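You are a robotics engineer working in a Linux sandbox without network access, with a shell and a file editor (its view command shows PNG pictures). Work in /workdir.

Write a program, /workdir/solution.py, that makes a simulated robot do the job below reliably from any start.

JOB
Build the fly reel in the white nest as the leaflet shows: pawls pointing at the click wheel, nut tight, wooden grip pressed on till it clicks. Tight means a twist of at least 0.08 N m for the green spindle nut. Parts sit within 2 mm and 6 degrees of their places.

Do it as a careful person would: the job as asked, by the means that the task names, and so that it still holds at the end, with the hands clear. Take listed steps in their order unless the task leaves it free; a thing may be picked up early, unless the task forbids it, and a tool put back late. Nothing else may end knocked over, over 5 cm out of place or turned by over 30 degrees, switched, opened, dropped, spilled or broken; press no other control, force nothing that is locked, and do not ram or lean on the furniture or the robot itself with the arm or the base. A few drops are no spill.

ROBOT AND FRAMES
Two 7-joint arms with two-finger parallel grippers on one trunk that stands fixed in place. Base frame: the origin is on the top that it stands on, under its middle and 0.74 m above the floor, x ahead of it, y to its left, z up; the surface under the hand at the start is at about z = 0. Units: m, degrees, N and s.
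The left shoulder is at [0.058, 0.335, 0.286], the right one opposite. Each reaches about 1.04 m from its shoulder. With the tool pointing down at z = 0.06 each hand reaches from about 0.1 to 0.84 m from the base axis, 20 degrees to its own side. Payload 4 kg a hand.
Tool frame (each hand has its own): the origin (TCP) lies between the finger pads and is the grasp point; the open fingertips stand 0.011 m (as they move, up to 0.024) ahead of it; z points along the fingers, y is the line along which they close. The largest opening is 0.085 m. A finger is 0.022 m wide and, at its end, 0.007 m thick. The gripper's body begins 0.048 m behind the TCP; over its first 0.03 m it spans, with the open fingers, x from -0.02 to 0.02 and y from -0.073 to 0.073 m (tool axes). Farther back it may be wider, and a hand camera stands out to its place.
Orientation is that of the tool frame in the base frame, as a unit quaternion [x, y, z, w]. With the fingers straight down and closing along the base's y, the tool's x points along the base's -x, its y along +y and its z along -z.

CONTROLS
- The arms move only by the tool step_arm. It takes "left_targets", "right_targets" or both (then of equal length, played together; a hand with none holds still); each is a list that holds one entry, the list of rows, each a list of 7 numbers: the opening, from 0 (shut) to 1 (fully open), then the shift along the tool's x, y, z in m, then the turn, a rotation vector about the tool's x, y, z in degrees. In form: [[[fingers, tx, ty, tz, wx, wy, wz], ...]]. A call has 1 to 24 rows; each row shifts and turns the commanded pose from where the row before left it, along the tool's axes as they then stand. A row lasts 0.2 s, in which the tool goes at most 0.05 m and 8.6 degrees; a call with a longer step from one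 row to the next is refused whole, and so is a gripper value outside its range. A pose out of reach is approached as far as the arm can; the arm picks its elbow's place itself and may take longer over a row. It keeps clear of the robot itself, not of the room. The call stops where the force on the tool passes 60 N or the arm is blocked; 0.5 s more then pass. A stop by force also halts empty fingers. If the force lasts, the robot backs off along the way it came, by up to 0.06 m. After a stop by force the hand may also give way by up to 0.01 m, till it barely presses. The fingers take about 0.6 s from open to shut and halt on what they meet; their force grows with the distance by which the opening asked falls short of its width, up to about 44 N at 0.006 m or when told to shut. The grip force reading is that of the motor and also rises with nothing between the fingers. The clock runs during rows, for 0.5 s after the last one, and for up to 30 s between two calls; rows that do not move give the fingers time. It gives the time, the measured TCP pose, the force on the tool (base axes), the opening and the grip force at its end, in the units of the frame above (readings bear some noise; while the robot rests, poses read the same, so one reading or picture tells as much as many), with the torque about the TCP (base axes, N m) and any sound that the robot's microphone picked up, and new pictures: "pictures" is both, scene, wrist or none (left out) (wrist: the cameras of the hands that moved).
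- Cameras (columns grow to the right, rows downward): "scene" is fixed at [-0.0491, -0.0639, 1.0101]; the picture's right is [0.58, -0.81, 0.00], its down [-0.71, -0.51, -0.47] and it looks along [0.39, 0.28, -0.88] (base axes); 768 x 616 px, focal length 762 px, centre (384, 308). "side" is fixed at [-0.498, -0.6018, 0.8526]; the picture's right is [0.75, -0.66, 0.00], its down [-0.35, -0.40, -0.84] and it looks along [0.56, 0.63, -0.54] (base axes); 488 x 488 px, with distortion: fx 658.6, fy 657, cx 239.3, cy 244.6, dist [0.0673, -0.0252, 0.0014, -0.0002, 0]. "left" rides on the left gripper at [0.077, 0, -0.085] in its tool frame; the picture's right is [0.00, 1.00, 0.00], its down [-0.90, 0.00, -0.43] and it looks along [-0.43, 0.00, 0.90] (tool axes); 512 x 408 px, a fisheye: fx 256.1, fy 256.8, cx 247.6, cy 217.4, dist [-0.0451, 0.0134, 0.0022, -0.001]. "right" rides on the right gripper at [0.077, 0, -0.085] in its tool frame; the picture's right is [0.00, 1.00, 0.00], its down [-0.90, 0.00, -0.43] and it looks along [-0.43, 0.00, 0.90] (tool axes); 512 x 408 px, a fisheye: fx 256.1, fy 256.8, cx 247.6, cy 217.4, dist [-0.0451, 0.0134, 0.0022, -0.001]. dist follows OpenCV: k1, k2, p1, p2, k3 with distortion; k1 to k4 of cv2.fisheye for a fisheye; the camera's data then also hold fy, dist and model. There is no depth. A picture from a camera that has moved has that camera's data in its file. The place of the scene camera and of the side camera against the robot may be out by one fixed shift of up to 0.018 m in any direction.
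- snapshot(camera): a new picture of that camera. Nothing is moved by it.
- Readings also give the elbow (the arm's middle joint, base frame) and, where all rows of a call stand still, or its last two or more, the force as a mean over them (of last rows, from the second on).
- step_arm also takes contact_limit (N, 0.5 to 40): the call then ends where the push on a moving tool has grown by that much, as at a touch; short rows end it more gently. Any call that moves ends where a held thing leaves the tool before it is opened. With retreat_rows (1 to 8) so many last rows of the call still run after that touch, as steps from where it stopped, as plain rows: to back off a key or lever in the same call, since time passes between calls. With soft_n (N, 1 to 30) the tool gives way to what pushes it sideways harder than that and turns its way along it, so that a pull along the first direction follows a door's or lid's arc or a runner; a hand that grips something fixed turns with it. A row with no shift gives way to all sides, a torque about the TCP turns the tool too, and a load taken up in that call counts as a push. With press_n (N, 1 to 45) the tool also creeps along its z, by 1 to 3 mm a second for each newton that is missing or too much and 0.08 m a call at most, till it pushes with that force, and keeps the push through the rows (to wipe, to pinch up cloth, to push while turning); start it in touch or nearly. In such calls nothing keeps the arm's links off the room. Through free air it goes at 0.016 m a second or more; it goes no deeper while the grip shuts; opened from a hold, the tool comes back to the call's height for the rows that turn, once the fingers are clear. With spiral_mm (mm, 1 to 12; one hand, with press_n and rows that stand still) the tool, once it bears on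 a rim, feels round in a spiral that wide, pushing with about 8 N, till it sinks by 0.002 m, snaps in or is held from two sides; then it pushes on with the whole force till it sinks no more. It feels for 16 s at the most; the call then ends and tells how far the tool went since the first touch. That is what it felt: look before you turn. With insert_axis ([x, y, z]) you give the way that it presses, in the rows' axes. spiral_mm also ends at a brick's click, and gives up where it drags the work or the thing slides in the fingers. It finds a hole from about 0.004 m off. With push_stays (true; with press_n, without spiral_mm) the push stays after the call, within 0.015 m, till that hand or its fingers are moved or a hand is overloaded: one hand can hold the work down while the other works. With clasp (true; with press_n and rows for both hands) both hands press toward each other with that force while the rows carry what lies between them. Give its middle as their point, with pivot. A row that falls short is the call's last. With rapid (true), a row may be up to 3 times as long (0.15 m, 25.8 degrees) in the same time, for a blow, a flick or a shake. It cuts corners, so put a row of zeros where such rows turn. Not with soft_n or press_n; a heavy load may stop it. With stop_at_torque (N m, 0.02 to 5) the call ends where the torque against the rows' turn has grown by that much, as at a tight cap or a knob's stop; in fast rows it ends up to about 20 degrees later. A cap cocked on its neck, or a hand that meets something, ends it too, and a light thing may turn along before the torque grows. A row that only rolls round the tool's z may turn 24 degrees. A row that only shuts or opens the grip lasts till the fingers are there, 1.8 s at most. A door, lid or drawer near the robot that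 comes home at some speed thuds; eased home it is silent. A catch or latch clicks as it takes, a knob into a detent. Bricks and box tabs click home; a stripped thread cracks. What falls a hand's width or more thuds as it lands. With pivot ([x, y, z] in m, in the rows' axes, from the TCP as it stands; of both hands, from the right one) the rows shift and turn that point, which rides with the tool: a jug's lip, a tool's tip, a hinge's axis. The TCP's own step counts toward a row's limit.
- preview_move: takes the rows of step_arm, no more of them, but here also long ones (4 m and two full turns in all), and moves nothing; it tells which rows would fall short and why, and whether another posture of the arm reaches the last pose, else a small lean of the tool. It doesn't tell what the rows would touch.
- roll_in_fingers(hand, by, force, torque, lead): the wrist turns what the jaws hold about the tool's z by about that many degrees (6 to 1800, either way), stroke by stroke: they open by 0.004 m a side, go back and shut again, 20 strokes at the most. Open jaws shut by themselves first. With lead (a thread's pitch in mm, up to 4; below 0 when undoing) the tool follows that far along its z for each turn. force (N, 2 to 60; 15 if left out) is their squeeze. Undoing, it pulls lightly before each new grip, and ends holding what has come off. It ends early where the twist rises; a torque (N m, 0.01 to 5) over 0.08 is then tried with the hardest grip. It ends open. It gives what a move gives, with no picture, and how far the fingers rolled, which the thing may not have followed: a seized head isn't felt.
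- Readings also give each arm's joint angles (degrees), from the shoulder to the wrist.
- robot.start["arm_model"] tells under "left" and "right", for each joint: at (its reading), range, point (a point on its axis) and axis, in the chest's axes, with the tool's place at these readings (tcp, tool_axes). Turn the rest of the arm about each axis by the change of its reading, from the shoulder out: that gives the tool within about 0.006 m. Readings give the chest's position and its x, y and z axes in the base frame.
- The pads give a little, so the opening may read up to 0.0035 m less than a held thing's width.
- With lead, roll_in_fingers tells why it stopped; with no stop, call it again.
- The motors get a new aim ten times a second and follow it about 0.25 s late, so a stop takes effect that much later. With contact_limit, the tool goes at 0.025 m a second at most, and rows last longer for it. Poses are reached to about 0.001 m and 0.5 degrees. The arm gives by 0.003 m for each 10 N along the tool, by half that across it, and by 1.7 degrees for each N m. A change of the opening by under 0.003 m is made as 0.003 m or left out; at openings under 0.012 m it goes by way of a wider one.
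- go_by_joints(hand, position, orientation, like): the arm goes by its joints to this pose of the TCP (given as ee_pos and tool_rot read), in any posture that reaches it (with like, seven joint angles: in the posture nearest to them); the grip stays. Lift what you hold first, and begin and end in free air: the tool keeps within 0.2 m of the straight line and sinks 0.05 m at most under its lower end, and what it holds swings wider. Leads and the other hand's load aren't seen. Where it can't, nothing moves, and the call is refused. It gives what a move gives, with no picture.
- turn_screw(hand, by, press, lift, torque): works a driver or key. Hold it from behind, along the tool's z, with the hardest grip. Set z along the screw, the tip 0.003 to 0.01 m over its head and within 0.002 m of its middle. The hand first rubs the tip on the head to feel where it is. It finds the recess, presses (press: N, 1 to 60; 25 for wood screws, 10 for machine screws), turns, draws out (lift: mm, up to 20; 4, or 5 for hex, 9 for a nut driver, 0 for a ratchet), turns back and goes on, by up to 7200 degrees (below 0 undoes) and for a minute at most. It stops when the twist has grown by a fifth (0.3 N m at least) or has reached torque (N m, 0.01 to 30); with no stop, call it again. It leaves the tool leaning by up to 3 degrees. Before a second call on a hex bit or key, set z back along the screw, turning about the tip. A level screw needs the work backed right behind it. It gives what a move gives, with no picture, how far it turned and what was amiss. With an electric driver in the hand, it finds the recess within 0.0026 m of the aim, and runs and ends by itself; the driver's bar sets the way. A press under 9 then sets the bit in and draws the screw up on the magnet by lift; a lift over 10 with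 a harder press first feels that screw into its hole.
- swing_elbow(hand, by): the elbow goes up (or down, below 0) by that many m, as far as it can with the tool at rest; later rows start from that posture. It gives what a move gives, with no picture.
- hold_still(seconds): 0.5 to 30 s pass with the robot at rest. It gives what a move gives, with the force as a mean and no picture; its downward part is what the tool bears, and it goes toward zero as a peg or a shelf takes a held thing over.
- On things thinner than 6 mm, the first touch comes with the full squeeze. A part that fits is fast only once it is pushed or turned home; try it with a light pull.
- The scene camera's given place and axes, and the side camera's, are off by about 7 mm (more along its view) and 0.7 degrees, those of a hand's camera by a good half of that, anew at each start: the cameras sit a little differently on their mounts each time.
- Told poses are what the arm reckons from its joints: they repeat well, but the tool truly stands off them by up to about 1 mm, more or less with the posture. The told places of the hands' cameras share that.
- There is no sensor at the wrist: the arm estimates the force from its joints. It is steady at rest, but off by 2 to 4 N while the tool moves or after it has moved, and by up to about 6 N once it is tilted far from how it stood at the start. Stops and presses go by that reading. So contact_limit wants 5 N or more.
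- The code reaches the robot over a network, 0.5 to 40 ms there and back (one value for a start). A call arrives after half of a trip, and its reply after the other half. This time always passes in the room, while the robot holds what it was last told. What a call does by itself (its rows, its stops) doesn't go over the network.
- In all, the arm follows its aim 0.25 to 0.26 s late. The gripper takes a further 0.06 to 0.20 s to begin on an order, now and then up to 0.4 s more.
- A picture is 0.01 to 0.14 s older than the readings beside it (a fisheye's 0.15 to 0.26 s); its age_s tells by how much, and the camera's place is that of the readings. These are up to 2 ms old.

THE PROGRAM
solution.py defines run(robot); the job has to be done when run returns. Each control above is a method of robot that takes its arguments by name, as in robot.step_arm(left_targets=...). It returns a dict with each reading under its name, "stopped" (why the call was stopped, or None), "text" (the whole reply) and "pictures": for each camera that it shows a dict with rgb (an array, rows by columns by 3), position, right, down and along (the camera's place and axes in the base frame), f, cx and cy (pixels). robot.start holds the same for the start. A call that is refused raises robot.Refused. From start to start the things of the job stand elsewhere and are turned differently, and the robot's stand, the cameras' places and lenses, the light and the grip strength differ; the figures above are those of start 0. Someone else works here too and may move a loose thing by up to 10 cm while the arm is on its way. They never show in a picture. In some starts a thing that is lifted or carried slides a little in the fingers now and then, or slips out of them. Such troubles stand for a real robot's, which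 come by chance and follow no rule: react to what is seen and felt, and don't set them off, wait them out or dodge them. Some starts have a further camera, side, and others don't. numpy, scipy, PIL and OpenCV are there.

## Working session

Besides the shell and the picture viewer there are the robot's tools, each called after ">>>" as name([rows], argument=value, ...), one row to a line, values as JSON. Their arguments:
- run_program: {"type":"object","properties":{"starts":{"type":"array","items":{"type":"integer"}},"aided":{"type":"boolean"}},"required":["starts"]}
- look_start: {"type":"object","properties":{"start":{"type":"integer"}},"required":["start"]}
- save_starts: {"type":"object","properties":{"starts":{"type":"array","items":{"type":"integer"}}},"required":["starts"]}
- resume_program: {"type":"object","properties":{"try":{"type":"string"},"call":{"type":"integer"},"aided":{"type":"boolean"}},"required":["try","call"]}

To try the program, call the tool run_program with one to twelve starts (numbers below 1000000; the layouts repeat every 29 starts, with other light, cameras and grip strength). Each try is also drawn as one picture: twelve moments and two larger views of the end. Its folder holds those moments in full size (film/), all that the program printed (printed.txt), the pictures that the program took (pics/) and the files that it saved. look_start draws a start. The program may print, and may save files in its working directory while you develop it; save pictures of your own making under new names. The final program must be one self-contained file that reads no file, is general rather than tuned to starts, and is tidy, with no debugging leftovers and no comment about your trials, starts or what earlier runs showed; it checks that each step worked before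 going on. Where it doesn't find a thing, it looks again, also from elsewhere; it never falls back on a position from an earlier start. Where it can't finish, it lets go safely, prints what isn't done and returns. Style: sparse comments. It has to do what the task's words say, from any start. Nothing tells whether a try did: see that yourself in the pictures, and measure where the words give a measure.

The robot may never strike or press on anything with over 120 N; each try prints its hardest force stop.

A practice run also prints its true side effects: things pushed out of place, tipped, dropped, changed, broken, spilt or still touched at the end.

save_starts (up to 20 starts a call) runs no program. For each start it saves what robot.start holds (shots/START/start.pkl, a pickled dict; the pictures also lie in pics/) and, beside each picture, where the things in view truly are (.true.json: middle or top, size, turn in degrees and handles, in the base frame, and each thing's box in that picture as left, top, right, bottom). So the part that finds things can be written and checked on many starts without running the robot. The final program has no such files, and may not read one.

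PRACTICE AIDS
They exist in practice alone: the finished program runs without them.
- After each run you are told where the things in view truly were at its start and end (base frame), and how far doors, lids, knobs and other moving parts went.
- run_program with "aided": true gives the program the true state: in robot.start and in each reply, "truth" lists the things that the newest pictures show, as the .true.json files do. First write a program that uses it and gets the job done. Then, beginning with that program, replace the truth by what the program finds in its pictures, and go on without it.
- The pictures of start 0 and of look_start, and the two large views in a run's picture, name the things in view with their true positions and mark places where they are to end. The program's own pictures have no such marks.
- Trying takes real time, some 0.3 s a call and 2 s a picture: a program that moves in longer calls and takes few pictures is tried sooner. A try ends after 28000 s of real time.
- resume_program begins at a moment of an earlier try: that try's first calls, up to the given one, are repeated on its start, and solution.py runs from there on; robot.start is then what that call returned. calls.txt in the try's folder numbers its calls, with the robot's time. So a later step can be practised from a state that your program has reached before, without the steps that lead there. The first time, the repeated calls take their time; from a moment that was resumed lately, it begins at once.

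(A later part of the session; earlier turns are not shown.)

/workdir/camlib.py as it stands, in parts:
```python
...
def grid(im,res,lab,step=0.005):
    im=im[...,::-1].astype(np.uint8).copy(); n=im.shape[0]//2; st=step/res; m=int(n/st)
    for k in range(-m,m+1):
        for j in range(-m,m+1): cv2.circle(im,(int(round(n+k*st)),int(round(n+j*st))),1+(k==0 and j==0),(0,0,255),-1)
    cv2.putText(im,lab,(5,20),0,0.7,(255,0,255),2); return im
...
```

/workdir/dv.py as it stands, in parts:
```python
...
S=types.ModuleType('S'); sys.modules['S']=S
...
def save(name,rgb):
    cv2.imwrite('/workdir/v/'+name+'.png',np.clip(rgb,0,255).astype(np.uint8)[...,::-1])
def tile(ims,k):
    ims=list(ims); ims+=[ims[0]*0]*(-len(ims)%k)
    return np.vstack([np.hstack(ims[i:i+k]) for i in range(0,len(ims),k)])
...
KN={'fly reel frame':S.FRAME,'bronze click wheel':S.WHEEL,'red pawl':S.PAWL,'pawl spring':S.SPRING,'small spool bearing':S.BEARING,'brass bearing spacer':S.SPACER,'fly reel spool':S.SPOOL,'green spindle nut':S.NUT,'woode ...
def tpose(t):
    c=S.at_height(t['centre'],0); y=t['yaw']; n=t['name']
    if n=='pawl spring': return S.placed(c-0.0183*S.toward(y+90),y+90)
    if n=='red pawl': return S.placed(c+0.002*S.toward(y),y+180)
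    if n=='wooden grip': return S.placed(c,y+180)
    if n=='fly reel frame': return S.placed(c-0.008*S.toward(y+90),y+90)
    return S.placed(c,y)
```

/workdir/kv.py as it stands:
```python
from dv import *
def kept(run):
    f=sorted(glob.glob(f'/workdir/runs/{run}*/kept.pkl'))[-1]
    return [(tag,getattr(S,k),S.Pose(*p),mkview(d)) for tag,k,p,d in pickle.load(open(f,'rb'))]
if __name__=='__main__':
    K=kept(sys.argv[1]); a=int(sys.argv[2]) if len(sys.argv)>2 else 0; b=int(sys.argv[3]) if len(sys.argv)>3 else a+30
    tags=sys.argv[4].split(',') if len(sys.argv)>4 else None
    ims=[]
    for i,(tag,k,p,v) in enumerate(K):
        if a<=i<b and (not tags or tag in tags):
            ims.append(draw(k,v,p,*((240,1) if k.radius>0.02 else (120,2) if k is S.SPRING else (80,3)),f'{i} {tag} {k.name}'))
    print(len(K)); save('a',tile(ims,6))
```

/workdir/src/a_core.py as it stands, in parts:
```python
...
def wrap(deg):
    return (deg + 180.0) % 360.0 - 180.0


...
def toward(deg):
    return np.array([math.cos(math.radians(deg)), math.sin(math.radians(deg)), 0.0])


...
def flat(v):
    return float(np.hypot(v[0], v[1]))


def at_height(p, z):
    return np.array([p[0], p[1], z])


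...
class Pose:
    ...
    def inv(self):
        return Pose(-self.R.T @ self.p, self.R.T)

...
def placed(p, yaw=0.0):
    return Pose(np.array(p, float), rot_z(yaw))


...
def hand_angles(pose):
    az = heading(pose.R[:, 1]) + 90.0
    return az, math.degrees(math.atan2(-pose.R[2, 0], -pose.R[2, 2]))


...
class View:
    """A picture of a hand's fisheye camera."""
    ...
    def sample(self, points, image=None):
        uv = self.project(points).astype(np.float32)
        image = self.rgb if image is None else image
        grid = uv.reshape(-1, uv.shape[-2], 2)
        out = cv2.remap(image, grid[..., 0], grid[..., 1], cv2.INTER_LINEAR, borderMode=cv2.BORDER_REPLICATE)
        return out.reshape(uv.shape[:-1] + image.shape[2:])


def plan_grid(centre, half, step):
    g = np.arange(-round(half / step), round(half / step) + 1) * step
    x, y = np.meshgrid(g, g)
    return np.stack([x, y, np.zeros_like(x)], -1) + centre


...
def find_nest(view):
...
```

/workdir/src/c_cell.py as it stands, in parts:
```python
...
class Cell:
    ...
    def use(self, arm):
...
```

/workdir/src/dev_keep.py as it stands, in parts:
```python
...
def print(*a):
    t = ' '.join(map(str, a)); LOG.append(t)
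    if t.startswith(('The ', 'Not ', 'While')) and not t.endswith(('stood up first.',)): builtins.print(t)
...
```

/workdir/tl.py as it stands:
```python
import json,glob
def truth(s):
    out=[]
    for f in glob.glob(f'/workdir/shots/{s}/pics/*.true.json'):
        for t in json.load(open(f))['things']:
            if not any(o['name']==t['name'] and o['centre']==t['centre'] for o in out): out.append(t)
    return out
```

```bash
cd /workdir && cat runs/028_start42/log.txt; echo ------; cat runs/028_start44/log.txt
```

```text
== state 0 frame call 4
right fix [-0.14 -0.77  6.66] [-0.14  0.8   0.  ] nest [0.3 0.1 0. ] 1.6571812097425322 0.20568151929944634 5
   unwound [-58.9, 27.1, 19.9, 64.2, -8.7, 90.0, -38.3]
left fix [-4.9  -0.36  2.23] [-0.38  0.61  0.3 ] nest [0.3 0.1 0. ] 1.5157400574501025 0.19616758557544434 5
stock 12 / 12 [('fram', 346, 286, 0, 0.52), ('spoo', 330, -47, 0, 0.96), ('clic', 149, 47, 0, 0.69), ('nut', 223, 231, 0, 0.67), ('bear', 439, 168, 0, 0.92), ('bear', 125, 142, 0, 0.85), ('grip', 168, 218, 0, 0.57), ('spac', 41, 217, 0, 0.49), ('pawl', 219, -104, 0, 0.79), ('pawl', 82, 46, 0, 0.63), ('spri', 265, -166, 0, 0.7), ('spri', 209, 14, 0, 0.69)]
plan frame left [114.  -0.] [47. -0.] 0.1
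  seen [ 0.11 -0.44] 0.0 0.57
  seen [-51.62  19.37] -2.9 0.65
The frame once more: it lay elsewhere.
== state 1 frame call 48
plan frame left [126. -15.] [ 62. -15.] 1.1
  seen [-38.55  13.47] -0.9 0.62
The frame once more: it lay elsewhere.
== state 2 frame call 51
plan frame left [ 5. 15.] [-58.  15.] 1.5
  seen [0.45 0.07] -0.3 0.51
  seen [-0.32 -0.17] -0.1 0.46
  down [ 0.26  0.28 -0.72] False [ 0.6 -1.7 -0.2]
  closed 0.0076 0.38 [ 0.16 -0.29  0.54] -0.3
  carried 0.0076 0.37 [0.27 0.   0.  ] -0.1
  lowered [-0.35  0.09  2.82] True [ 0.1 -1.8  1.7] 
  placed [-0.34 -0.  ] 0.4 0.46
== state 3 click wheel call 63
plan click wheel left [255.  -0.] [-73.  -0.] 0.0
  seen [ 0.24 -0.15] 0.0 0.66
  seen [ 0.1  -0.17] 0.0 0.48
  down [-0.34  0.41  0.12] False [ 1.  -0.6  0.5]
  closed 0.0224 0.34 [ 0.19 -0.26 -0.25] -0.0
  carried 0.0224 0.44 [-0.15  0.1  -0.  ] -0.0
  base [-0.32 -0.  ] 0.0 0.41
  lowered [ 0.21 -0.11  2.87] True [ 0.3 -1.1  1. ] 
  base [-0.14  0.7 ] 0.16 0.44
  placed [-0.22 -0.14] 0.0 0.56
== state 4 pawl call 75
plan pawl left [205.  -0.] [-88.  -0.] 3.2
  seen [ 0.74 -0.4 ] 0.9 0.72
  seen [0.23 0.11] 0.0 0.55
  down [-0.16  0.01  0.  ] False [ 0.1 -0.3  0.9]
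  closed 0.012 0.29 [-0.03  0.15  0.25] -1.8
  carried 0.012 0.31 [ 0.35 -0.09  0.  ] 2.2
  base [ 0.42 -0.37] 0.27 0.27
  lowered [ 0.51 -0.59 -0.05] False [ 0.4 -0.9  1.1] 
  base [ 0.   -0.09] 0.16 0.29
  placed [-0.02 -0.22] -5.1 0.85
  TURNED -5.1
== state 5 pawl call 87
plan pawl left [-13.  30.] [ 0. 30.] 7.1
  seen [-0.32 -0.23] -0.9 0.66
  seen [ 0.02 -0.23] 0.0 0.44
  down [-0.18 -0.08 -0.16] False [-0.4 -1.7 -0.2]
  closed 0.012 0.22 [-0.75 -0.34 -0.  ] -1.9
  carried 0.012 0.25 [ 0.52 -0.    0.  ] 1.0
  lowered [-0.15  0.34  2.75] True [-0.3 -3.   0. ] 
  seen [-0.19  0.19] -1.2 0.59
The pawl once more: it had to be moved first.
== state 6 pawl call 99
plan pawl right [-31.  -0.] [93. -0.] 5.0
  seen [-0.19 -0.15] 0.9 0.67
  seen [ 0.13 -0.27] 0.0 0.49
  down [ 0.77 -0.44 -0.3 ] False [-0.4  0.4  0.7]
  closed 0.012 0.21 [ 0.63 -0.1   0.11] 0.1
  carried 0.012 0.21 [ 0.1   0.06 -0.  ] -1.7
  base [-0.19 -0.75] -0.13 0.27
  lowered [ 0.54  0.17 -0.28] False [ 0.   1.4 -1.4] 
  base [ 0.14 -0.58] 0.0 0.3
  placed [-0.46 -0.  ] 0.9 0.78
== state 7 spring call 116
plan spring right [93. -0.] [18. -0.] 3.9
  seen [-0.38  0.58] 0.0 0.65
  seen [0.3  0.25] 0.2 0.51
  down [-0.22  0.09 -0.7 ] False [ 0.5  0.6 -0.3]
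  closed 0.0108 0.32 [-0.11 -0.26  0.78] 2.4
  carried 0.0108 0.49 [ 0.33  0.21 -0.  ] -1.5
  base [-0.62  0.2 ] 0.69 0.16
  lowered [0.78 0.27 2.28] False [ 0.6 -0.3  3. ] 
  base [-0.35 -0.53] 0.16 0.35
  placed [-1.15 -0.21] -1.2 0.66
== state 8 spring call 129
plan spring right [-21.  -0.] [198.  -0.] 5.1
  seen [ 0.57 -1.58] -0.2 0.65
  seen [-0.58  0.12] 0.5 0.61
  down [-0.38  0.43  0.7 ] False [ 1.5  1.1 -1.1]
  closed 0.0108 0.36 [-0.45 -0.15 -1.42] 2.5
  carried 0.0104 0.28 [-0.15 -0.06  0.  ] -0.0
  base [1.3  1.37] -0.14 0.23
  lowered [-0.01 -0.03  0.08] False [-0.2  1.4  0.4] 
  base [0.26 0.15] 0.0 0.36
  placed [-0.94 -0.14] -1.1 0.56
== state 9 bearing call 142
plan bearing right [180.  -0.] [183.  -0.] 1.8
  seen [0.23 0.23] 0.0 0.91
  seen [ 0.16 -0.1 ] 0.0 0.92
  down [ 0.41 -0.25 -0.7 ] False [-0.3  0.8  1. ]
  closed 0.0156 0.66 [-0.73 -0.17  0.78] 0.2
  carried 0.0156 0.52 [-0.   -0.06  0.  ] -0.0
  base [ 0.08 -0.42] -0.41 0.38
  lowered [-0.59  0.11 40.58] True [1.  0.2 0.4] 
  pressed 40 28.9 [  0.58   1.06 -12.68] True [-0.5 -0.2  2.2] 
  pressed 52 0.5 [ -0.02   1.16 -31.4 ] True [ 0.2 -0.3  2.7] 
  base [-4.76 -0.03] 1.78 0.08
  placed [ 2.48 -1.94] 0.0 0.11
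The bearing once more: it is not on the spindle.
== state 10 bearing call 161
plan bearing right [210.  -0.] [182.  -0.] 1.8
  seen [-0.09 -0.32] 0.0 0.66
  seen [ 0.1  -0.23] 0.0 0.85
  down [ 0.29  0.54 -0.5 ] False [0.7 0.1 0.7]
  closed 0.016 0.66 [-0.22 -0.19  0.46] 0.1
  carried 0.016 0.41 [-0.06 -0.09  0.  ] -0.0
  base [3.88 2.47] -1.66 0.06
  lowered [ 0.54 -0.02 55.86] True [0.1 1.4 0.4] 
   spiral {'stopped': 'stopped in row 3 (right hand): it sank and bears again, or is held from two sides; the commanded pose is now the measured one', 'the right tool went since the first touch': [0.0011, -0.001, -0.041]} [-0.1  0.3  1.1]
  pressed 40 5.5 [  0.7    3.05 -10.06] True [ 0.9 -1.2  3.4] 
  pressed 52 -2.7 [  0.9    3.15 -11.2 ] True [ 0.  -1.1  2.2] 
  base [-2.56 -4.5 ] 4.61 0.07
  placed [ 2.93 -4.68] -0.0 0.35
The bearing once more: it is not on the spindle.
== state 11 bearing call 182
stock 6 / 6 [('spoo', 330, -46, 0, 0.96), ('nut', 223, 231, 0, 0.72), ('bear', 239, 152, 6, 0.86), ('bear', 358, 154, 6, 0.66), ('grip', 169, 218, 0, 0.61), ('spac', 41, 217, 0, 0.47)]
plan bearing left [90. -0.] [77. -0.] 2.7
  seen [   4.57 -102.9 ] 0.0 0.57
The bearing once more: it lay elsewhere.
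== state 12 bearing call 203
plan bearing left [90. -0.] [77. -0.] 2.2
  seen [-115.93   -7.22] 0.0 0.56
The bearing once more: it lay elsewhere.
== state 13 bearing call 206
plan bearing left [ 0. -0.] [17. -0.] 3.9
The bearing once more: it was not where it had been seen.
== state 14 bearing call 209
plan bearing left [270.  -0.] [-88.  -0.] 3.5
The bearing once more: it was not where it had been seen.
== state 15 bearing call 212
   unwound [-59.0, 27.5, 19.8, 63.5, -8.8, 90.5, -38.3]
stock 6 / 6 [('spoo', 330, -47, 0, 0.95), ('nut', 223, 231, 0, 0.71), ('bear', 238, 151, 6, 0.82), ('bear', 357, 155, 6, 0.63), ('grip', 168, 218, 0, 0.6), ('spac', 41, 217, 0, 0.48)]
plan bearing right [90. -0.] [92. -0.] 3.2
  seen [   5.18 -103.8 ] 0.0 0.65
The bearing once more: it lay elsewhere.
== state 16 bearing call 233
plan bearing right [90. -0.] [92. -0.] 2.2
  seen [-116.05   -7.2 ] 0.0 0.58
The bearing once more: it lay elsewhere.
== state 17 bearing call 236
plan bearing right [180.  -0.] [182.  -0.] 3.6
  seen [107.68   0.24] 0.0 0.58
The bearing once more: it lay elsewhere.
== state 18 bearing call 239
plan bearing right [90. -0.] [92. -0.] 4.5
  seen [-108.27   -0.51] 0.0 0.58
The bearing once more: it lay elsewhere.
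Not done: the bearing could not be fitted. Still to fit: bearing, spacer, bearing, spool, nut, grip
------
== state 0 frame call 3
right fix [-2.28 -2.24  3.67] [-0.1   0.16 -0.19] nest [0.33 0.16 0.  ] 2.7321159763734215 0.2536139995959558 5
   unwound [-57.9, 27.1, 21.0, 64.3, -9.3, 90.0, -38.3]
left fix [ 0.54 -0.03 -0.66] [-0.    0.26 -0.23] nest [0.33 0.16 0.  ] 2.8505557235530716 0.14480242751274658 5
stock 12 / 12 [('fram', 380, 352, 0, 0.5), ('spoo', 406, -19, 0, 0.93), ('clic', 237, 56, 0, 0.63), ('nut', 140, 257, 0, 0.77), ('bear', 241, 241, 0, 0.99), ('bear', 192, 250, 0, 0.99), ('grip', 181, 86, 0, 0.69), ('spac', 292, 404, 0, 0.85), ('pawl', 211, 5, 0, 0.72), ('pawl', 68, 57, 0, 0.6), ('spri', 255, 343, 0, 0.7), ('spri', 173, -47, 0, 0.57)]
plan frame left [127.  -0.] [33. -0.] 0.2
  seen [0.45 0.47] 0.2 0.55
  seen [ 0.59 -0.15] 0.0 0.47
  down [-0.01 -0.73  0.1 ] False [-0.6 -1.1 -1.6]
  closed 0.0075 0.42 [ 0.59  0.1  -0.07] 0.2
  carried 0.0075 0.44 [ 0.07  0.07 -0.  ] 0.1
  lowered [-0.09  0.11  2.93] True [-0.9  0.3 -0.3] 
  placed [-0.    0.15] 0.0 0.54
== state 1 click wheel call 55
plan click wheel left [30. -0.] [63. -0.] 0.1
  seen [-0.36  0.36] 0.0 0.56
  seen [0.   0.32] 0.0 0.49
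  down [ 0.28 -0.34 -0.08] False [-0.4 -0.6 -0.6]
  closed 0.0225 0.5 [-0.14 -0.48 -0.18] 0.1
  carried 0.0225 0.39 [ 0.4   0.18 -0.  ] -0.0
  base [ 0.15 -0.35] -0.27 0.47
  lowered [-0.38  0.15  2.85] True [-1.3 -0.4  0.2] 
  base [-0.57 -0.48] 0.42 0.46
  placed [0.08 0.08] -0.0 0.55
== state 2 pawl call 67
plan pawl right [131.  -0.] [93. -0.] 4.7
  seen [-0.99  2.15] 0.0 0.71
  seen [ 0.29 -0.16] 2.1 0.48
  down [-0.54  0.13 -0.4 ] False [3.  2.1 0.4]
  closed 0.012 0.19 [ 0.45  0.35 -0.05] -0.6
  carried 0.012 0.25 [ 0.69 -0.18 -0.  ] 0.0
  base [0.22 0.  ] -0.23 0.27
  lowered [ 0.36  0.61 -0.15] False [ 1.8  1.6 -0.1] 
  base [-0.5   0.68] -0.27 0.28
  placed [-0.33  0.14] 0.9 0.79
== state 3 pawl call 84
plan pawl right [34. 30.] [30. 30.] 2.6
  seen [-0.76  0.7 ] 0.0 0.58
  seen [0.24 0.5 ] 0.0 0.32
  down [-0.03 -0.35 -0.16] False [ 2.2  2.3 -2.4]
  closed 0.012 0.13 [-0.13 -0.05  0.14] 1.9
  carried 0.012 0.17 [0.74 0.33 0.  ] -3.5
  lowered [-0.37  0.16  2.78] True [ 1.   1.4 -0.9] 
  seen [0.44 1.21] 0.7 0.5
The pawl once more: it had to be moved first.
== state 4 pawl call 96
plan pawl right [ 1. -0.] [-88.  -0.] 4.1
  seen [-0.59 -0.24] 0.0 0.64
  seen [0.1  0.17] 1.2 0.39
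  down [-0.12  0.06  0.1 ] False [ 1.6  0.6 -0.2]
  closed 0.012 0.18 [ 0.13  0.29 -0.06] -1.5
  carried 0.012 0.29 [ 0.24 -0.   -0.  ] -0.0
  base [-0.2   0.49] -0.14 0.27
  lowered [0.2  0.29 3.94] True [ 3.4  2.9 -1.8] 
   spiral {'stopped': 'stopped in row 3 (right hand): it sank and bears again, or is held from two sides; the commanded pose is now the measured one', 'the right tool went since the first touch': [-0.0003, -0.0019, 0.0001]} [2.  1.2 0. ]
  base [ 0.36 -0.82] 1.08 0.29
  placed [-0.46  0.  ] -0.9 0.84
== state 5 spring call 110
plan spring right [-19.  -0.] [18. -0.] 5.1
  seen [0.14 0.62] -0.9 0.64
  seen [ 0.21 -0.86] 0.3 0.45
  down [-0.58 -0.02 -0.2 ] False [ 2.5  1.8 -0.1]
  closed 0.0107 0.28 [ 0.21 -0.39 -0.48] 2.2
  carried 0.0107 0.64 [-0.22  0.06  0.  ] -0.2
  base [-0.11  0.53] -0.32 0.47
  lowered [-0.21  0.16  1.22] False [1.7 1.2 1.1] 
  base [0.21 0.32] -0.24 0.54
  placed [0.58 0.73] -1.7 0.61
== state 6 spring call 123
plan spring right [98. -0.] [18. -0.] 4.1
  seen [-0.95  0.72] -0.6 0.68
  seen [-0.07 -0.52] 0.5 0.59
  down [-0.49  0.53  0.  ] False [ 0.9  1.7 -1.7]
  closed 0.0107 0.39 [0.54 0.3  0.03] 1.2
  carried 0.0107 0.5 [0.1  0.06 0.  ] -0.2
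  base [-0.59 -0.72] 0.52 0.16
  lowered [ 0.42 -0.24  1.63] False [1.2 1.4 1.1] 
  base [-0.45 -0.24] -0.28 0.35
  placed [-1.42 -0.11] -0.6 0.66
== state 7 bearing call 137
plan bearing right [ 0. -0.] [-13.  -0.] 1.8
  seen [0.  1.1] 0.0 0.98
  seen [-0.48  0.06] 0.0 0.99
  down [0.5  0.14 0.6 ] False [1.5 1.6 0.2]
  closed 0.016 0.99 [-0.54  0.09 -0.4 ] -0.1
  carried 0.016 0.67 [ 0.06  0.   -0.  ] -0.0
  base [0.14 0.66] 0.0 0.42
  lowered [ 0.22 -0.57 38.2 ] True [ 3.2 -0.4 -1.5] 
  pressed 40 0.6 [  0.55   0.41 -38.6 ] True [0.8 0.2 1.9] 
  base [-2.83 -0.04] -1.5 0.05
  placed [-4.28  0.21] -0.0 0.16
The bearing once more: it is not on the spindle.
== state 8 bearing call 152
plan bearing right [ 0. -0.] [-13.  -0.] 1.7
  seen [0.35 0.94] 0.0 0.95
  seen [-0.42 -0.17] 0.0 0.99
  down [ 0.6  0.1 -0.6] False [2.4 2.5 0.2]
  closed 0.016 0.98 [-0.38  0.12 -0.17] 0.0
  carried 0.016 0.8 [-0.1  -0.06 -0.  ] 0.0
  base [-2.8  -3.55] 1.86 0.06
  lowered [ 0.49  0.06 55.43] True [ 2.5  1.1 -0.4] 
   spiral {'stopped': 'stopped in row 3 (right hand): it sank and bears again, or is held from two sides; the commanded pose is now the measured one', 'the right tool went since the first touch': [0.0035, -0.0021, -0.0416]} [2.7 0.9 1.1]
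  pressed 40 5.3 [ 0.65 -0.75 -9.04] True [ 2.5 -3.8  3.4] 
  pressed 52 5.2 [ 0.45 -0.95 -3.1 ] True [ 2.3 -2.4  4. ] 
Not done: the bearing stays 5 mm above its seat. Still to fit: bearing, spacer, bearing, spool, nut, grip
```

```bash
cd /workdir && ls shots | tr '\n' ' ' && python3 - <<'E'
from tl import truth
for t in truth(14): print({k:v for k,v in t.items() if k!='box'})
E
cat runs/028_start43/log.txt | tail -20; ls runs/028_start43
```

```text
0 1 10 11 12 13 14 15 16 17 18 19 2 20 21 22 23 24 25 26 27 28 3 4 5 6 7 8 9 {'name': 'fly reel frame', 'centre': [0.197, 0.36, 0.031], 'size': [0.1, 0.116, 0.061], 'yaw': -71.0, 'tilt': 0, 'foot_top_z': [0.0, 0.061]}
{'name': 'bronze click wheel', 'centre': [0.137, 0.138, 0.004], 'size': [0.022, 0.022, 0.007], 'yaw': -96.0, 'tilt': 0, 'foot_top_z': [0.0, 0.007]}
{'name': 'red pawl', 'centre': [0.155, -0.016, 0.004], 'size': [0.016, 0.012, 0.008], 'yaw': -54.0, 'tilt': 0, 'foot_top_z': [0.0, 0.008]}
{'name': 'pawl spring', 'centre': [0.514, -0.071, 0.004], 'size': [0.011, 0.048, 0.008], 'yaw': 2.0, 'tilt': 0, 'foot_top_z': [0.0, 0.008]}
{'name': 'small spool bearing', 'centre': [0.402, 0.398, 0.004], 'size': [0.016, 0.016, 0.008], 'yaw': -15.0, 'tilt': 0, 'foot_top_z': [0.0, 0.008]}
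{'name': 'red pawl', 'centre': [0.205, 0.007, 0.004], 'size': [0.016, 0.012, 0.008], 'yaw': -159.0, 'tilt': 0, 'foot_top_z': [0.0, 0.008]}
{'name': 'pawl spring', 'centre': [0.243, -0.152, 0.004], 'size': [0.011, 0.048, 0.008], 'yaw': -64.0, 'tilt': 0, 'foot_top_z': [0.0, 0.008]}
{'name': 'small spool bearing', 'centre': [0.37, 0.312, 0.004], 'size': [0.016, 0.016, 0.008], 'yaw': 128.0, 'tilt': 0, 'foot_top_z': [0.0, 0.008]}
{'name': 'brass bearing spacer', 'centre': [0.467, 0.189, 0.007], 'size': [0.014, 0.014, 0.014], 'yaw': 117.0, 'tilt': 0, 'foot_top_z': [0.0, 0.014]}
{'name': 'fly reel spool', 'centre': [0.34, -0.003, 0.02], 'size': [0.098, 0.098, 0.04], 'yaw': -36.0, 'tilt': 0, 'foot_top_z': [0.0, 0.04]}
{'name': 'green spindle nut', 'centre': [0.317, 0.305, 0.007], 'size': [0.022, 0.022, 0.015], 'yaw': -84.0, 'tilt': 0, 'foot_top_z': [0.0, 0.015]}
{'name': 'wooden grip', 'centre': [0.266, 0.169, 0.007], 'size': [0.015, 0.015, 0.025], 'yaw': 90.0, 'tilt': 86, 'foot_top_z': [-0.001, 0.016]}
{'name': 'fly reel leaflet', 'centre': [0.614, 0.195, 0.133], 'size': [0.42, 0.193, 0.265], 'yaw': -85.0, 'tilt': 0, 'foot_top_z': [0.0, 0.265]}
{'name': 'winged drag nut', 'centre': [0.463, -0.213, 0.01], 'size': [0.034, 0.034, 0.019], 'yaw': -85.0, 'tilt': 0, 'foot_top_z': [0.0, 0.019]}
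{'name': 'knurled rotor nut', 'centre': [0.409, -0.167, 0.007], 'size': [0.021, 0.021, 0.013], 'yaw': -85.0, 'tilt': 0, 'foot_top_z': [0.0, 0.013]}
{'name': 'bearing retainer', 'centre': [0.394, -0.229, 0.005], 'size': [0.033, 0.033, 0.01], 'yaw': -85.0, 'tilt': 0, 'foot_top_z': [0.0, 0.01]}
  closed 0.012 0.2 [-0.59  0.55  0.9 ] -4.5
  carried 0.012 0.19 [-0.06  0.06 -0.  ] -1.3
  base [ 0.5  -0.57] 0.0 0.27
  lowered [ 0.31  0.16 -0.2 ] False [-1.9 -0.3 -2.1] 
  base [-0.15 -0.23] 0.27 0.3
  placed [-0.32  0.46] 2.7 0.76
== state 5 pawl call 97
plan pawl right [-54.  -0.] [-83.  -0.] 3.8
  seen [0.6  0.44] -0.9 0.66
  seen [-0.4  -0.29] -0.7 0.46
  down [-0.06  0.35  0.  ] False [-1.9  1.1 -1.2]
  closed 0.012 0.21 [-0.44  0.44 -0.  ] -1.2
  carried 0.012 0.24 [ 0.1 -0.1 -0. ] 0.0
  base [-1.08  0.8 ] -0.23 0.24
  lowered [ 0.21 -0.28 -0.2 ] False [-0.9  0.6 -1.5] 
  base [0.54 0.15] 0.0 0.35
  placed [ 0.   -0.08] 4.2 0.85
  TURNED 4.199999999999997
== state 6 spring call 110
Not done: the spring lies out of reach. Still to fit: spring, spring, bearing, spacer, bearing, spool, nut, grip
calls.txt
film
film.png
kept.pkl
log.txt
pics
printed.txt
solution.py
states.pkl
```

View /workdir/shots/14/pics/000_scene.png

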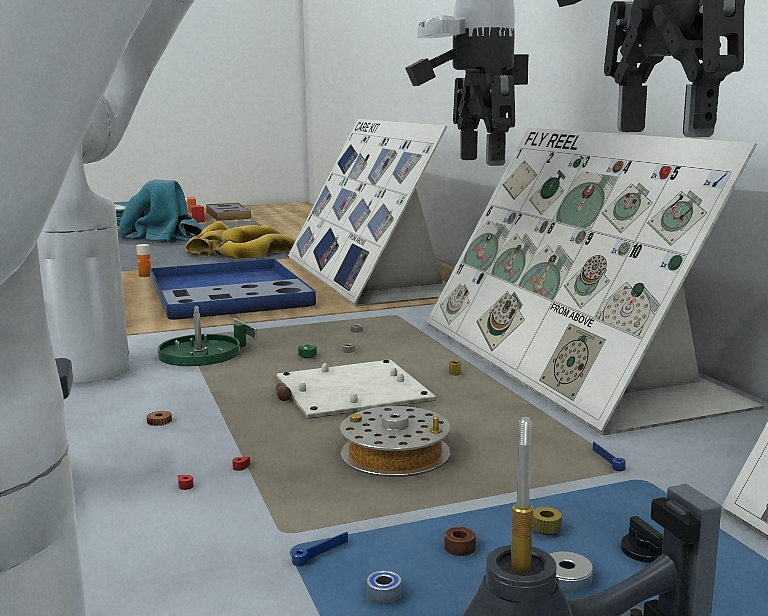

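```bash
cd /workdir && cat > t.py <<'E'
from dv import *
import matplotlib; matplotlib.use('Agg')
import matplotlib.pyplot as plt
fig,ax=plt.subplots(figsize=(13,9))
names={}
for s in range(29):
    T=truth(s); L=[t for t in T if t['name']=='fly reel leaflet']
    if not L: print('no leaflet',s); continue
    L=L[0]; yaw=L['yaw']+90
    N=S.placed(S.at_height(np.array(L['centre'])-0.27*S.toward(yaw),0),yaw)
    for t in T:
        p=N.inv()@np.array(t['centre']); sz=t['size']
        c=(N.inv()@S.placed(S.at_height(t['centre'],0),t['yaw']))@(np.array([[1,1,0],[1,-1,0],[-1,-1,0],[-1,1,0],[1,1,0]])*np.array(sz)/2)
        own=t['name'] in KN
        ax.plot(-c[:,1],c[:,0],color='g' if own else 'r' if t['foot_top_z'][1]>0.03 else 'orange',lw=0.5)
        if not own: names.setdefault(t['name'],[]).append((*p,t['foot_top_z'][1]))
for n,v in names.items():
    v=np.array(v); print(n,len(v),v.min(0).round(3),v.max(0).round(3))
ax.set_aspect('equal'); ax.grid(); plt.savefig('v/a.png',dpi=80,bbox_inches='tight')
E
python3 t.py
```

```text
Traceback (most recent call last):
  File "/workdir/t.py", line 2, in <module>
    import matplotlib; matplotlib.use('Agg')
    ^^^^^^^^^^^^^^^^^
ModuleNotFoundError: No module named 'matplotlib'
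```

```bash
cd /workdir && cat > t.py <<'E'
from dv import *
im=np.full((800,1300,3),255,np.uint8)
def px(c): return np.round(np.stack([650-c[...,1]*1000,400-c[...,0]*1000],-1)).astype(np.int32)
for k in range(-6,7):
    cv2.line(im,(650+100*k,0),(650+100*k,800),(220,220,220)); cv2.line(im,(0,400+100*k),(1300,400+100*k),(220,220,220))
names={}
for s in range(29):
    T=truth(s); L=[t for t in T if t['name']=='fly reel leaflet']
    if not L: print('no leaflet',s); continue
    L=L[0]; yaw=L['yaw']+90
    N=S.placed(S.at_height(np.array(L['centre'])-0.27*S.toward(yaw),0),yaw)
    for t in T:
        p=N.inv()@np.array(t['centre']); sz=t['size']
        c=(N.inv()@S.placed(S.at_height(t['centre'],0),t['yaw']))@(np.array([[1,1,0],[1,-1,0],[-1,-1,0],[-1,1,0],[1,1,0]])*np.array(sz)/2)
        own=t['name'] in KN
        if t['name'] in('fly reel frame','fly reel spool'): cv2.circle(im,tuple(px(p).tolist()),4,(0,0,255)); continue
        cv2.polylines(im,[px(c)],True,(0,160,0) if own else (255,0,0) if t['foot_top_z'][1]>0.03 else (255,160,0))
        if not own: names.setdefault(t['name'],[]).append((*p,t['foot_top_z'][1]))
for n,v in names.items():
    v=np.array(v); print(n,len(v),v.min(0).round(3),v.max(0).round(3))
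save('a',im)
E
python3 t.py
```

```text
no leaflet 0
no leaflet 3
no leaflet 7
no leaflet 11
no leaflet 18
fly reel leaflet 24 [ 0.27  -0.     0.133  0.265] [0.27  0.    0.133 0.265]
care kit case 9 [-0.05   0.451  0.012  0.024] [-0.016  0.59   0.012  0.024]
care kit leaflet 12 [0.205 0.488 0.133 0.265] [0.244 0.632 0.133 0.265]
knurled rotor nut 23 [ 0.029 -0.412  0.007  0.013] [ 0.059 -0.271  0.007  0.013]
winged drag nut 12 [ 0.083 -0.425  0.01   0.019] [ 0.106 -0.367  0.01   0.019]
rusty bearing 10 [-0.036 -0.377  0.006  0.011] [-0.014 -0.34   0.006  0.011]
bearing retainer 5 [ 0.013 -0.406  0.005  0.01 ] [ 0.03  -0.402  0.005  0.01 ]
purple disc box 1 [-0.231  0.384  0.022  0.044] [-0.231  0.384  0.022  0.044]
```

View /workdir/v/a.png

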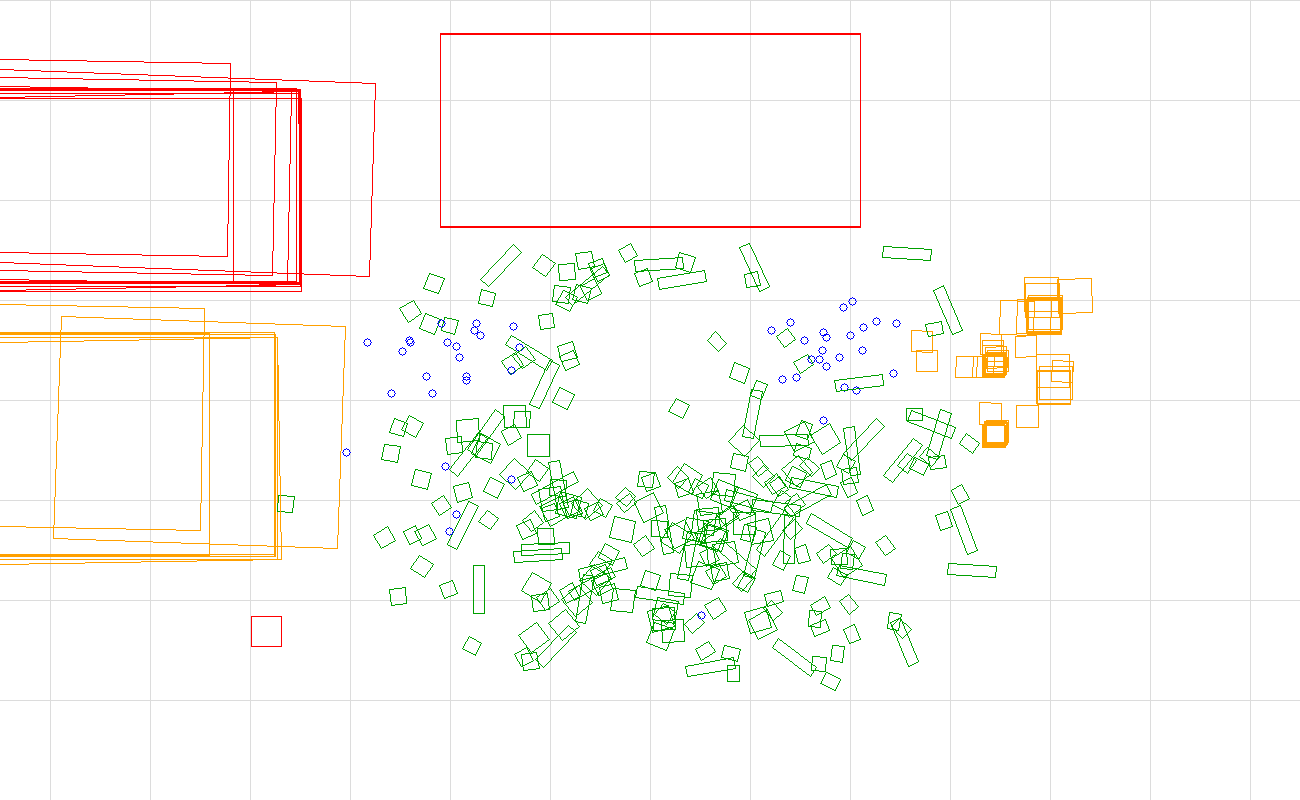

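```bash
cd /workdir && cat > nests.py <<'E'
from dv import *
import json
class Pin(S.View):
    def __init__(s,p):
        axes=np.array([p['right'],p['down'],p['along']],float).T
        s.cam=S.Pose(np.array(p['position'],float),axes); s.pose=S.Pose(np.array([0.3,0.15,0.]),np.eye(3))
        s.rgb=p['rgb'].astype(np.float32); s.f=np.array([p['f'],p.get('fy',p['f'])]); s.c=np.array([p['cx'],p['cy']]); s.d=np.array(p.get('dist',[0]*5),float)
    def project(s,points,pose=None):
        q=(np.asarray(points,float)-s.cam.p)@s.cam.R; x=q[...,:2]/np.maximum(q[...,2:],1e-3); r2=(x*x).sum(-1,keepdims=True)
        return x*(1+s.d[0]*np.minimum(r2,1)+s.d[1]*np.minimum(r2,1)**2)*s.f+s.c
out={}
for s in range(29):
    st=pickle.load(open(f'shots/{s}/start.pkl','rb')); res=[]
    for n,p in st['pictures'].items():
        v=S.View(p,np.zeros(6),np.ones(3)) if p.get('model','').startswith('fish') else Pin(p)
        try: N=S.find_nest(v)
        except Exception as e: N=None
        if N is not None: res.append((n,N.p[:2].round(3).tolist(),round((N.yaw+45)%90-45,1)))
    L=[t for t in truth(s) if t['name']=='fly reel leaflet']
    rel=None
    if res:
        best=sorted(res,key=lambda r:r[0] not in('left','right'))[0]; out[s]=(best[1],best[2]); N=S.placed([*best[1],0],best[2])
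        if L: rel=((N.inv()@np.array(L[0]['centre']))[:2].round(3),round(L[0]['yaw']+90-best[2],1))
    print(s,res,rel)
json.dump(out,open('nests.json','w'))
E
python3 nests.py
```

```text
0 [('scene', [0.265, 0.244], 5.9), ('side', [0.296, 0.25], 6.2)] None
1 [('scene', [0.354, 0.165], -4.2), ('right', [0.332, 0.163], -4.0), ('left', [0.342, 0.171], -3.9), ('side', [0.351, 0.175], -3.2)] (array([0.276, 0.074]), 2.0)
2 [('scene', [0.344, 0.097], -5.2), ('right', [0.356, 0.081], -5.5), ('side', [0.355, 0.09], -5.5)] (array([0.272, 0.   ]), 0.5)
3 [('scene', [0.304, 0.34], 2.3), ('right', [0.306, 0.348], 2.9), ('left', [0.305, 0.341], 2.5), ('side', [0.315, 0.334], 3.0)] None
4 [('scene', [0.316, 0.082], -7.2), ('right', [0.327, 0.06], -6.5), ('side', [0.325, 0.067], -6.9)] (array([ 0.269, -0.003]), -0.5)
5 [('scene', [0.289, 0.109], 4.3), ('right', [0.306, 0.109], 3.6), ('side', [0.298, 0.089], 4.0)] (array([ 0.269, -0.065]), 0.4)
6 [('scene', [0.328, 0.063], -4.0), ('right', [0.339, 0.074], -4.5), ('left', [0.344, 0.076], -3.7), ('side', [0.338, 0.068], -4.0)] (array([0.276, 0.002]), 0.5)
7 [('scene', [0.345, 0.207], -0.1), ('right', [0.334, 0.199], -0.1), ('left', [0.323, 0.191], -0.1), ('side', [0.337, 0.184], -0.2)] None
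8 [('scene', [0.339, 0.066], -5.3), ('right', [0.343, 0.062], -5.6), ('left', [0.337, 0.069], -5.7), ('side', [0.346, 0.072], -5.3)] (array([0.265, 0.009]), 0.6)
9 [('scene', [0.329, 0.071], -5.8), ('right', [0.332, 0.061], -5.6), ('left', [0.334, 0.059], -6.3), ('side', [0.344, 0.067], -6.0)] (array([ 0.274, -0.003]), -0.4)
10 [('scene', [0.337, 0.073], -3.5), ('right', [0.341, 0.084], -3.7), ('left', [0.332, 0.077], -4.3), ('side', [0.347, 0.083], -3.5)] (array([ 0.242, -0.073]), 0.7)
11 [('scene', [0.349, 0.152], -1.2), ('right', [0.352, 0.144], -1.2), ('left', [0.341, 0.14], -1.2), ('side', [0.349, 0.158], -0.7)] None
12 [('scene', [0.328, 0.108], -0.6), ('left', [0.327, 0.128], -0.7), ('side', [0.331, 0.12], -1.0)] (array([ 0.258, -0.013]), -0.3)
13 [('scene', [0.304, 0.094], 2.2), ('right', [0.301, 0.105], 1.2), ('left', [0.3, 0.102], 1.6), ('side', [0.312, 0.102], 1.6)] (array([ 0.271, -0.003]), 0.8)
14 [('scene', [0.367, 0.196], 4.5), ('right', [0.347, 0.173], 4.6), ('side', [0.357, 0.185], 4.9)] (array([0.268, 0.001]), 0.4)
15 [('scene', [0.336, 0.141], 2.3), ('right', [0.333, 0.158], 2.5), ('left', [0.326, 0.156], 3.0), ('side', [0.327, 0.129], 2.5)] (array([ 0.269, -0.002]), 0.5)
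16 [('scene', [0.341, 0.186], 6.7), ('right', [0.343, 0.175], 6.4), ('left', [0.338, 0.174], 6.5), ('side', [0.357, 0.176], 6.5)] (array([ 0.246, -0.001]), 0.6)
17 [('scene', [0.333, 0.037], -6.9), ('right', [0.352, 0.036], -6.8), ('left', [0.349, 0.042], -6.3), ('side', [0.357, 0.046], -6.5)] (array([0.275, 0.003]), 0.8)
18 [('scene', [0.337, 0.101], 4.0), ('right', [0.341, 0.101], 4.6), ('side', [0.333, 0.096], 4.7)] None
19 [('scene', [0.352, 0.122], 3.9), ('side', [0.338, 0.14], 3.7)] (array([0.242, 0.004]), 0.1)
20 [('scene', [0.323, 0.09], -1.1), ('right', [0.321, 0.081], -1.4), ('left', [0.513, 0.104], -4.9), ('side', [0.319, 0.098], -1.7)] (array([0.272, 0.004]), -0.6)
21 [('scene', [0.305, 0.197], 0.2), ('right', [0.336, 0.194], -0.5), ('side', [0.324, 0.191], -0.6)] (array([ 0.266, -0.006]), -0.5)
22 [('scene', [0.379, 0.156], -5.0), ('right', [0.353, 0.141], -5.5), ('left', [0.358, 0.136], -4.8), ('side', [0.366, 0.161], -4.6)] (array([0.265, 0.03 ]), -0.5)
23 [('scene', [0.295, 0.095], -1.5), ('right', [0.301, 0.111], -1.4), ('side', [0.299, 0.109], -1.1)] (array([ 0.276, -0.018]), 0.4)
24 [('scene', [0.361, 0.084], -5.6), ('left', [0.374, 0.1], -7.3), ('side', [0.371, 0.105], -6.7)] (array([0.273, 0.004]), 0.3)
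25 [('scene', [0.249, 0.343], -0.4), ('right', [0.269, 0.339], -0.4), ('side', [0.263, 0.336], -0.5)] (array([ 0.273, -0.001]), 0.4)
26 [('scene', [0.339, 0.102], 4.4), ('left', [0.332, 0.103], 4.2), ('side', [0.335, 0.107], 4.4)] (array([ 0.282, -0.005]), 0.8)
27 [('scene', [0.299, 0.095], 0.4), ('right', [0.288, 0.1], -0.2), ('side', [0.292, 0.09], -1.0)] (array([ 0.27 , -0.032]), 1.2)
28 [('scene', [0.242, 0.095], 6.7), ('right', [0.248, 0.092], 7.2), ('side', [0.24, 0.104], 6.1)] (array([0.27 , 0.005]), -0.2)
```

```bash
cd /workdir && cat > t.py <<'E'
from kv import *
for run in ('028_start42','028_start43','028_start44'):
    K=kept(run); print(run)
    for i,(tag,k,p,v) in enumerate(K):
        if k in (S.PAWL,S.SPRING) or (k is S.FRAME and tag in('base','placed')):
            T=[t for t in (v.truth or []) if KN.get(t['name']) is k] if isinstance(v.truth,list) else [t for t in v.truth['things'] if KN.get(t['name']) is k]
            if not T: print(i,tag,k.name,'no truth'); continue
            t=min(T,key=lambda t:S.flat(np.array(t['centre'])-p.p)); tp=tpose(t)
            F=[t for t in (v.truth if isinstance(v.truth,list) else v.truth['things']) if t['name']=='fly reel frame']
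            print(i,tag,k.name,'err',round(S.wrap(p.yaw-tp.yaw),1),'true yaw',S.wrap(tp.yaw),'tilt',t['tilt'],'hand rel',round(S.wrap(tp.yaw-S.hand_angles(v.hand)[0]),1),'frame',F and F[0]['yaw']+90)
E
python3 t.py
```

```text
028_start42
7 placed frame err -0.1 true yaw 2.0 tilt 0 hand rel 60.1 frame 2.0
12 base frame err -0.1 true yaw 2.0 tilt 0 hand rel 75.3 frame 2.0
13 base frame err 0.1 true yaw 2.0 tilt 0 hand rel 75.0 frame 2.0
15 take pawl err -2.1 true yaw 27.0 tilt 0 hand rel -177.9 frame 2.0
16 take pawl err -1.2 true yaw 27.0 tilt 0 hand rel -178.9 frame 2.0
17 closed pawl err -2.9 true yaw 27.0 tilt 0 hand rel -178.9 frame 2.0
18 hover pawl err -0.8 true yaw 95.0 tilt 0 hand rel -178.9 frame 2.0
19 base frame err 0.4 true yaw 2.0 tilt 0 hand rel 88.1 frame 2.0
20 base frame err 0.5 true yaw 2.0 tilt 0 hand rel 89.9 frame 2.0
21 placed pawl err -3.6 true yaw 91.0 tilt 0 hand rel 178.9 frame 2.0
22 take pawl err 2.1 true yaw 135.0 tilt 0 hand rel 147.8 frame 2.0
23 take pawl err 1.2 true yaw 135.0 tilt 0 hand rel 149.0 frame 2.0
24 closed pawl err -0.8 true yaw 135.0 tilt 0 hand rel 148.9 frame 2.0
25 hover pawl err 0.2 true yaw 151.0 tilt 0 hand rel 149.0 frame 2.0
26 down pawl err 0.0 true yaw 150.0 tilt 0 hand rel 148.9 frame 2.0
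27 take pawl err -1.2 true yaw 150.0 tilt 0 hand rel -178.7 frame 2.0
28 take pawl err -0.3 true yaw 150.0 tilt 0 hand rel -179.6 frame 2.0
29 closed pawl err -0.3 true yaw 150.0 tilt 0 hand rel -179.6 frame 2.0
30 hover pawl err -2.0 true yaw -87.0 tilt 0 hand rel -179.6 frame 2.0
31 base frame err 0.5 true yaw 2.0 tilt 0 hand rel -90.6 frame 2.0
32 base frame err 0.5 true yaw 2.0 tilt 0 hand rel -92.1 frame 2.0
33 placed pawl err -1.6 true yaw -85.00000000000001 tilt 0 hand rel -179.1 frame 2.0
34 take spring err 0.8 true yaw -103.00000000000001 tilt 0 hand rel 163.9 frame 2.0
35 take spring err 0.8 true yaw -103.00000000000001 tilt 0 hand rel 163.9 frame 2.0
36 closed spring err 2.5 true yaw -102.00000000000003 tilt 0 hand rel 164.9 frame 2.0
37 hover spring err 1.0 true yaw -180.0 tilt 0 hand rel 164.9 frame 2.0
38 base frame err 1.2 true yaw 2.0 tilt 0 hand rel -13.1 frame 2.0
39 base frame err 0.7 true yaw 2.0 tilt 0 hand rel -14.5 frame 2.0
40 placed spring err 0.5 true yaw -179.0 tilt 0 hand rel 164.5 frame 2.0
41 take spring err 0.6 true yaw 143.0 tilt 0 hand rel 164.4 frame 2.0
42 take spring err 0.4 true yaw 143.0 tilt 0 hand rel 164.3 frame 2.0
43 closed spring err 1.1 true yaw 145.0 tilt 0 hand rel 166.3 frame 2.0
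44 hover spring err 1.7 true yaw 1.0 tilt 0 hand rel 165.8 frame 2.0
45 base frame err 0.6 true yaw 2.0 tilt 0 hand rel 166.8 frame 2.0
46 base frame err 0.6 true yaw 2.0 tilt 0 hand rel 166.8 frame 2.0
47 placed spring err -0.5 true yaw 2.0 tilt 0 hand rel 166.8 frame 2.0
52 base frame err 0.1 true yaw 2.0 tilt 0 hand rel 179.8 frame 2.0
53 base frame err 2.9 true yaw 1.0 tilt 6 hand rel 178.9 frame 1.0
59 base frame err -0.5 true yaw 1.0 tilt 6 hand rel 178.7 frame 1.0
60 base frame err 5.8 true yaw 1.0 tilt 6 hand rel 178.3 frame 1.0
028_start43
7 placed frame err 0.5 true yaw 4.0 tilt 0 hand rel -0.7 frame 4.0
12 base frame err 0.8 true yaw 4.0 tilt 0 hand rel -61.2 frame 4.0
13 base frame err 0.3 true yaw 6.0 tilt 0 hand rel -59.2 frame 6.0
15 take pawl err -2.4 true yaw 21.0 tilt 0 hand rel -177.6 frame 6.0
16 take pawl err 0.0 true yaw 21.0 tilt 0 hand rel 179.7 frame 6.0
17 closed pawl err -3.7 true yaw 21.0 tilt 0 hand rel 179.2 frame 6.0
18 hover pawl err -5.8 true yaw -78.99999999999999 tilt 0 hand rel 180.0 frame 6.0
19 base frame err 0.3 true yaw 6.0 tilt 0 hand rel -95.0 frame 6.0
20 base frame err 0.6 true yaw 6.0 tilt 0 hand rel -96.1 frame 6.0
21 placed pawl err -0.7 true yaw -80.00000000000003 tilt 0 hand rel 177.9 frame 6.0
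22 take pawl err 0.3 true yaw 126.0 tilt 0 hand rel 179.6 frame 6.0
23 take pawl err -0.6 true yaw 126.0 tilt 0 hand rel -179.3 frame 6.0
24 closed pawl err -2.4 true yaw 126.0 tilt 0 hand rel -178.8 frame 6.0
25 hover pawl err -2.3 true yaw 99.0 tilt 0 hand rel -179.0 frame 6.0
26 base frame err 0.3 true yaw 6.0 tilt 0 hand rel 88.0 frame 6.0
27 base frame err 0.3 true yaw 6.0 tilt 0 hand rel 88.5 frame 6.0
28 placed pawl err -1.5 true yaw 102.0 tilt 0 hand rel -175.5 frame 6.0
028_start44
4 placed frame err 0.9 true yaw 2.0 tilt 0 hand rel -30.5 frame 2.0
9 base frame err 0.6 true yaw 2.0 tilt 0 hand rel -60.9 frame 2.0
10 base frame err 1.0 true yaw 2.0 tilt 0 hand rel -60.4 frame 2.0
12 take pawl err -3.6 true yaw -45.0 tilt 0 hand rel -176.6 frame 2.0
13 take pawl err -3.6 true yaw -45.0 tilt 0 hand rel -176.6 frame 2.0
14 closed pawl err -2.1 true yaw -45.0 tilt 0 hand rel -178.5 frame 2.0
15 hover pawl err -2.0 true yaw -85.00000000000001 tilt 1 hand rel -178.6 frame 2.0
16 base frame err 0.7 true yaw 2.0 tilt 0 hand rel -91.6 frame 2.0
17 base frame err 0.4 true yaw 2.0 tilt 0 hand rel -91.1 frame 2.0
18 placed pawl err -0.7 true yaw -86.0 tilt 0 hand rel -179.1 frame 2.0
19 take pawl err -0.4 true yaw -176.00000000000003 tilt 0 hand rel 150.1 frame 2.0
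20 take pawl err -0.4 true yaw -176.00000000000003 tilt 0 hand rel 150.1 frame 2.0
21 closed pawl err 1.2 true yaw -176.00000000000003 tilt 0 hand rel 150.6 frame 2.0
22 hover pawl err -2.6 true yaw 179.0 tilt 0 hand rel 150.9 frame 2.0
23 down pawl err -2.0 true yaw -178.00000000000003 tilt 0 hand rel 150.3 frame 2.0
24 take pawl err -1.3 true yaw -178.00000000000003 tilt 0 hand rel -178.8 frame 2.0
25 take pawl err -1.3 true yaw -178.00000000000003 tilt 0 hand rel -178.8 frame 2.0
26 closed pawl err -2.8 true yaw -177.00000000000003 tilt 0 hand rel -178.7 frame 2.0
27 hover pawl err -2.5 true yaw 95.0 tilt 0 hand rel -179.1 frame 2.0
28 base frame err 0.2 true yaw 2.0 tilt 0 hand rel 87.9 frame 2.0
29 base frame err 0.3 true yaw 3.0 tilt 0 hand rel 89.1 frame 3.0
30 placed pawl err -1.6 true yaw 94.0 tilt 0 hand rel -179.9 frame 3.0
31 take spring err 0.5 true yaw -35.0 tilt 0 hand rel -15.5 frame 3.0
32 take spring err -0.3 true yaw -35.0 tilt 0 hand rel -14.7 frame 3.0
33 closed spring err 0.4 true yaw -33.0 tilt 0 hand rel -13.2 frame 3.0
34 hover spring err 0.4 true yaw 3.0 tilt 0 hand rel -13.4 frame 3.0
35 base frame err 0.0 true yaw 3.0 tilt 0 hand rel -13.4 frame 3.0
36 base frame err 0.8 true yaw 2.0 tilt 0 hand rel -13.8 frame 2.0
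37 placed spring err -0.9 true yaw 2.0 tilt 0 hand rel -13.8 frame 2.0
38 take spring err 0.6 true yaw -98.00000000000003 tilt 0 hand rel 164.5 frame 2.0
39 take spring err -0.0 true yaw -98.00000000000003 tilt 0 hand rel 165.0 frame 2.0
40 closed spring err 1.8 true yaw -98.00000000000003 tilt 0 hand rel 164.5 frame 2.0
41 hover spring err 0.7 true yaw -178.00000000000003 tilt 0 hand rel 165.4 frame 2.0
42 base frame err 1.3 true yaw 2.0 tilt 0 hand rel -14.6 frame 2.0
43 base frame err 0.5 true yaw 2.0 tilt 0 hand rel -14.6 frame 2.0
44 placed spring err -0.1 true yaw -178.00000000000003 tilt 0 hand rel 165.4 frame 2.0
49 base frame err 0.5 true yaw 2.0 tilt 0 hand rel 14.4 frame 2.0
50 base frame err -0.0 true yaw 1.0 tilt 6 hand rel 13.4 frame 1.0
56 base frame err 3.3 true yaw 1.0 tilt 6 hand rel 13.7 frame 1.0
```

```bash
cd /workdir && cat > t.py <<'E'
from kv import *
ims=[]
for run in ('028_start42','028_start43','028_start44'):
    K=kept(run)
    for i,(tag,k,p,v) in enumerate(K):
        if k is S.PAWL and (tag=='placed' or tag=='take' and K[i+1][0]=='closed'):
            T=[t for t in v.truth if KN.get(t['name']) is k]
            t=min(T,key=lambda t:S.flat(np.array(t['centre'])-p.p)); tp=S.placed(p.p,tpose(t).yaw)
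            g=tp@S.plan_grid(S.UP*0.008,0.013,0.0001)
            im=np.clip(v.sample(g)*1.4,0,255).astype(np.uint8).copy()
            cv2.circle(im,(130,130),60,(0,255,0),1); cv2.circle(im,(233,130),2,(0,255,0),1)
            cv2.putText(im,f'{run[-2:]} {i} {tag} {S.wrap(p.yaw-tp.yaw):.1f}',(2,12),0,0.45,(255,255,255),1)
            ims.append(im)
save('a',tile(ims,5))
E
python3 t.py
```

```text
(no output)
```

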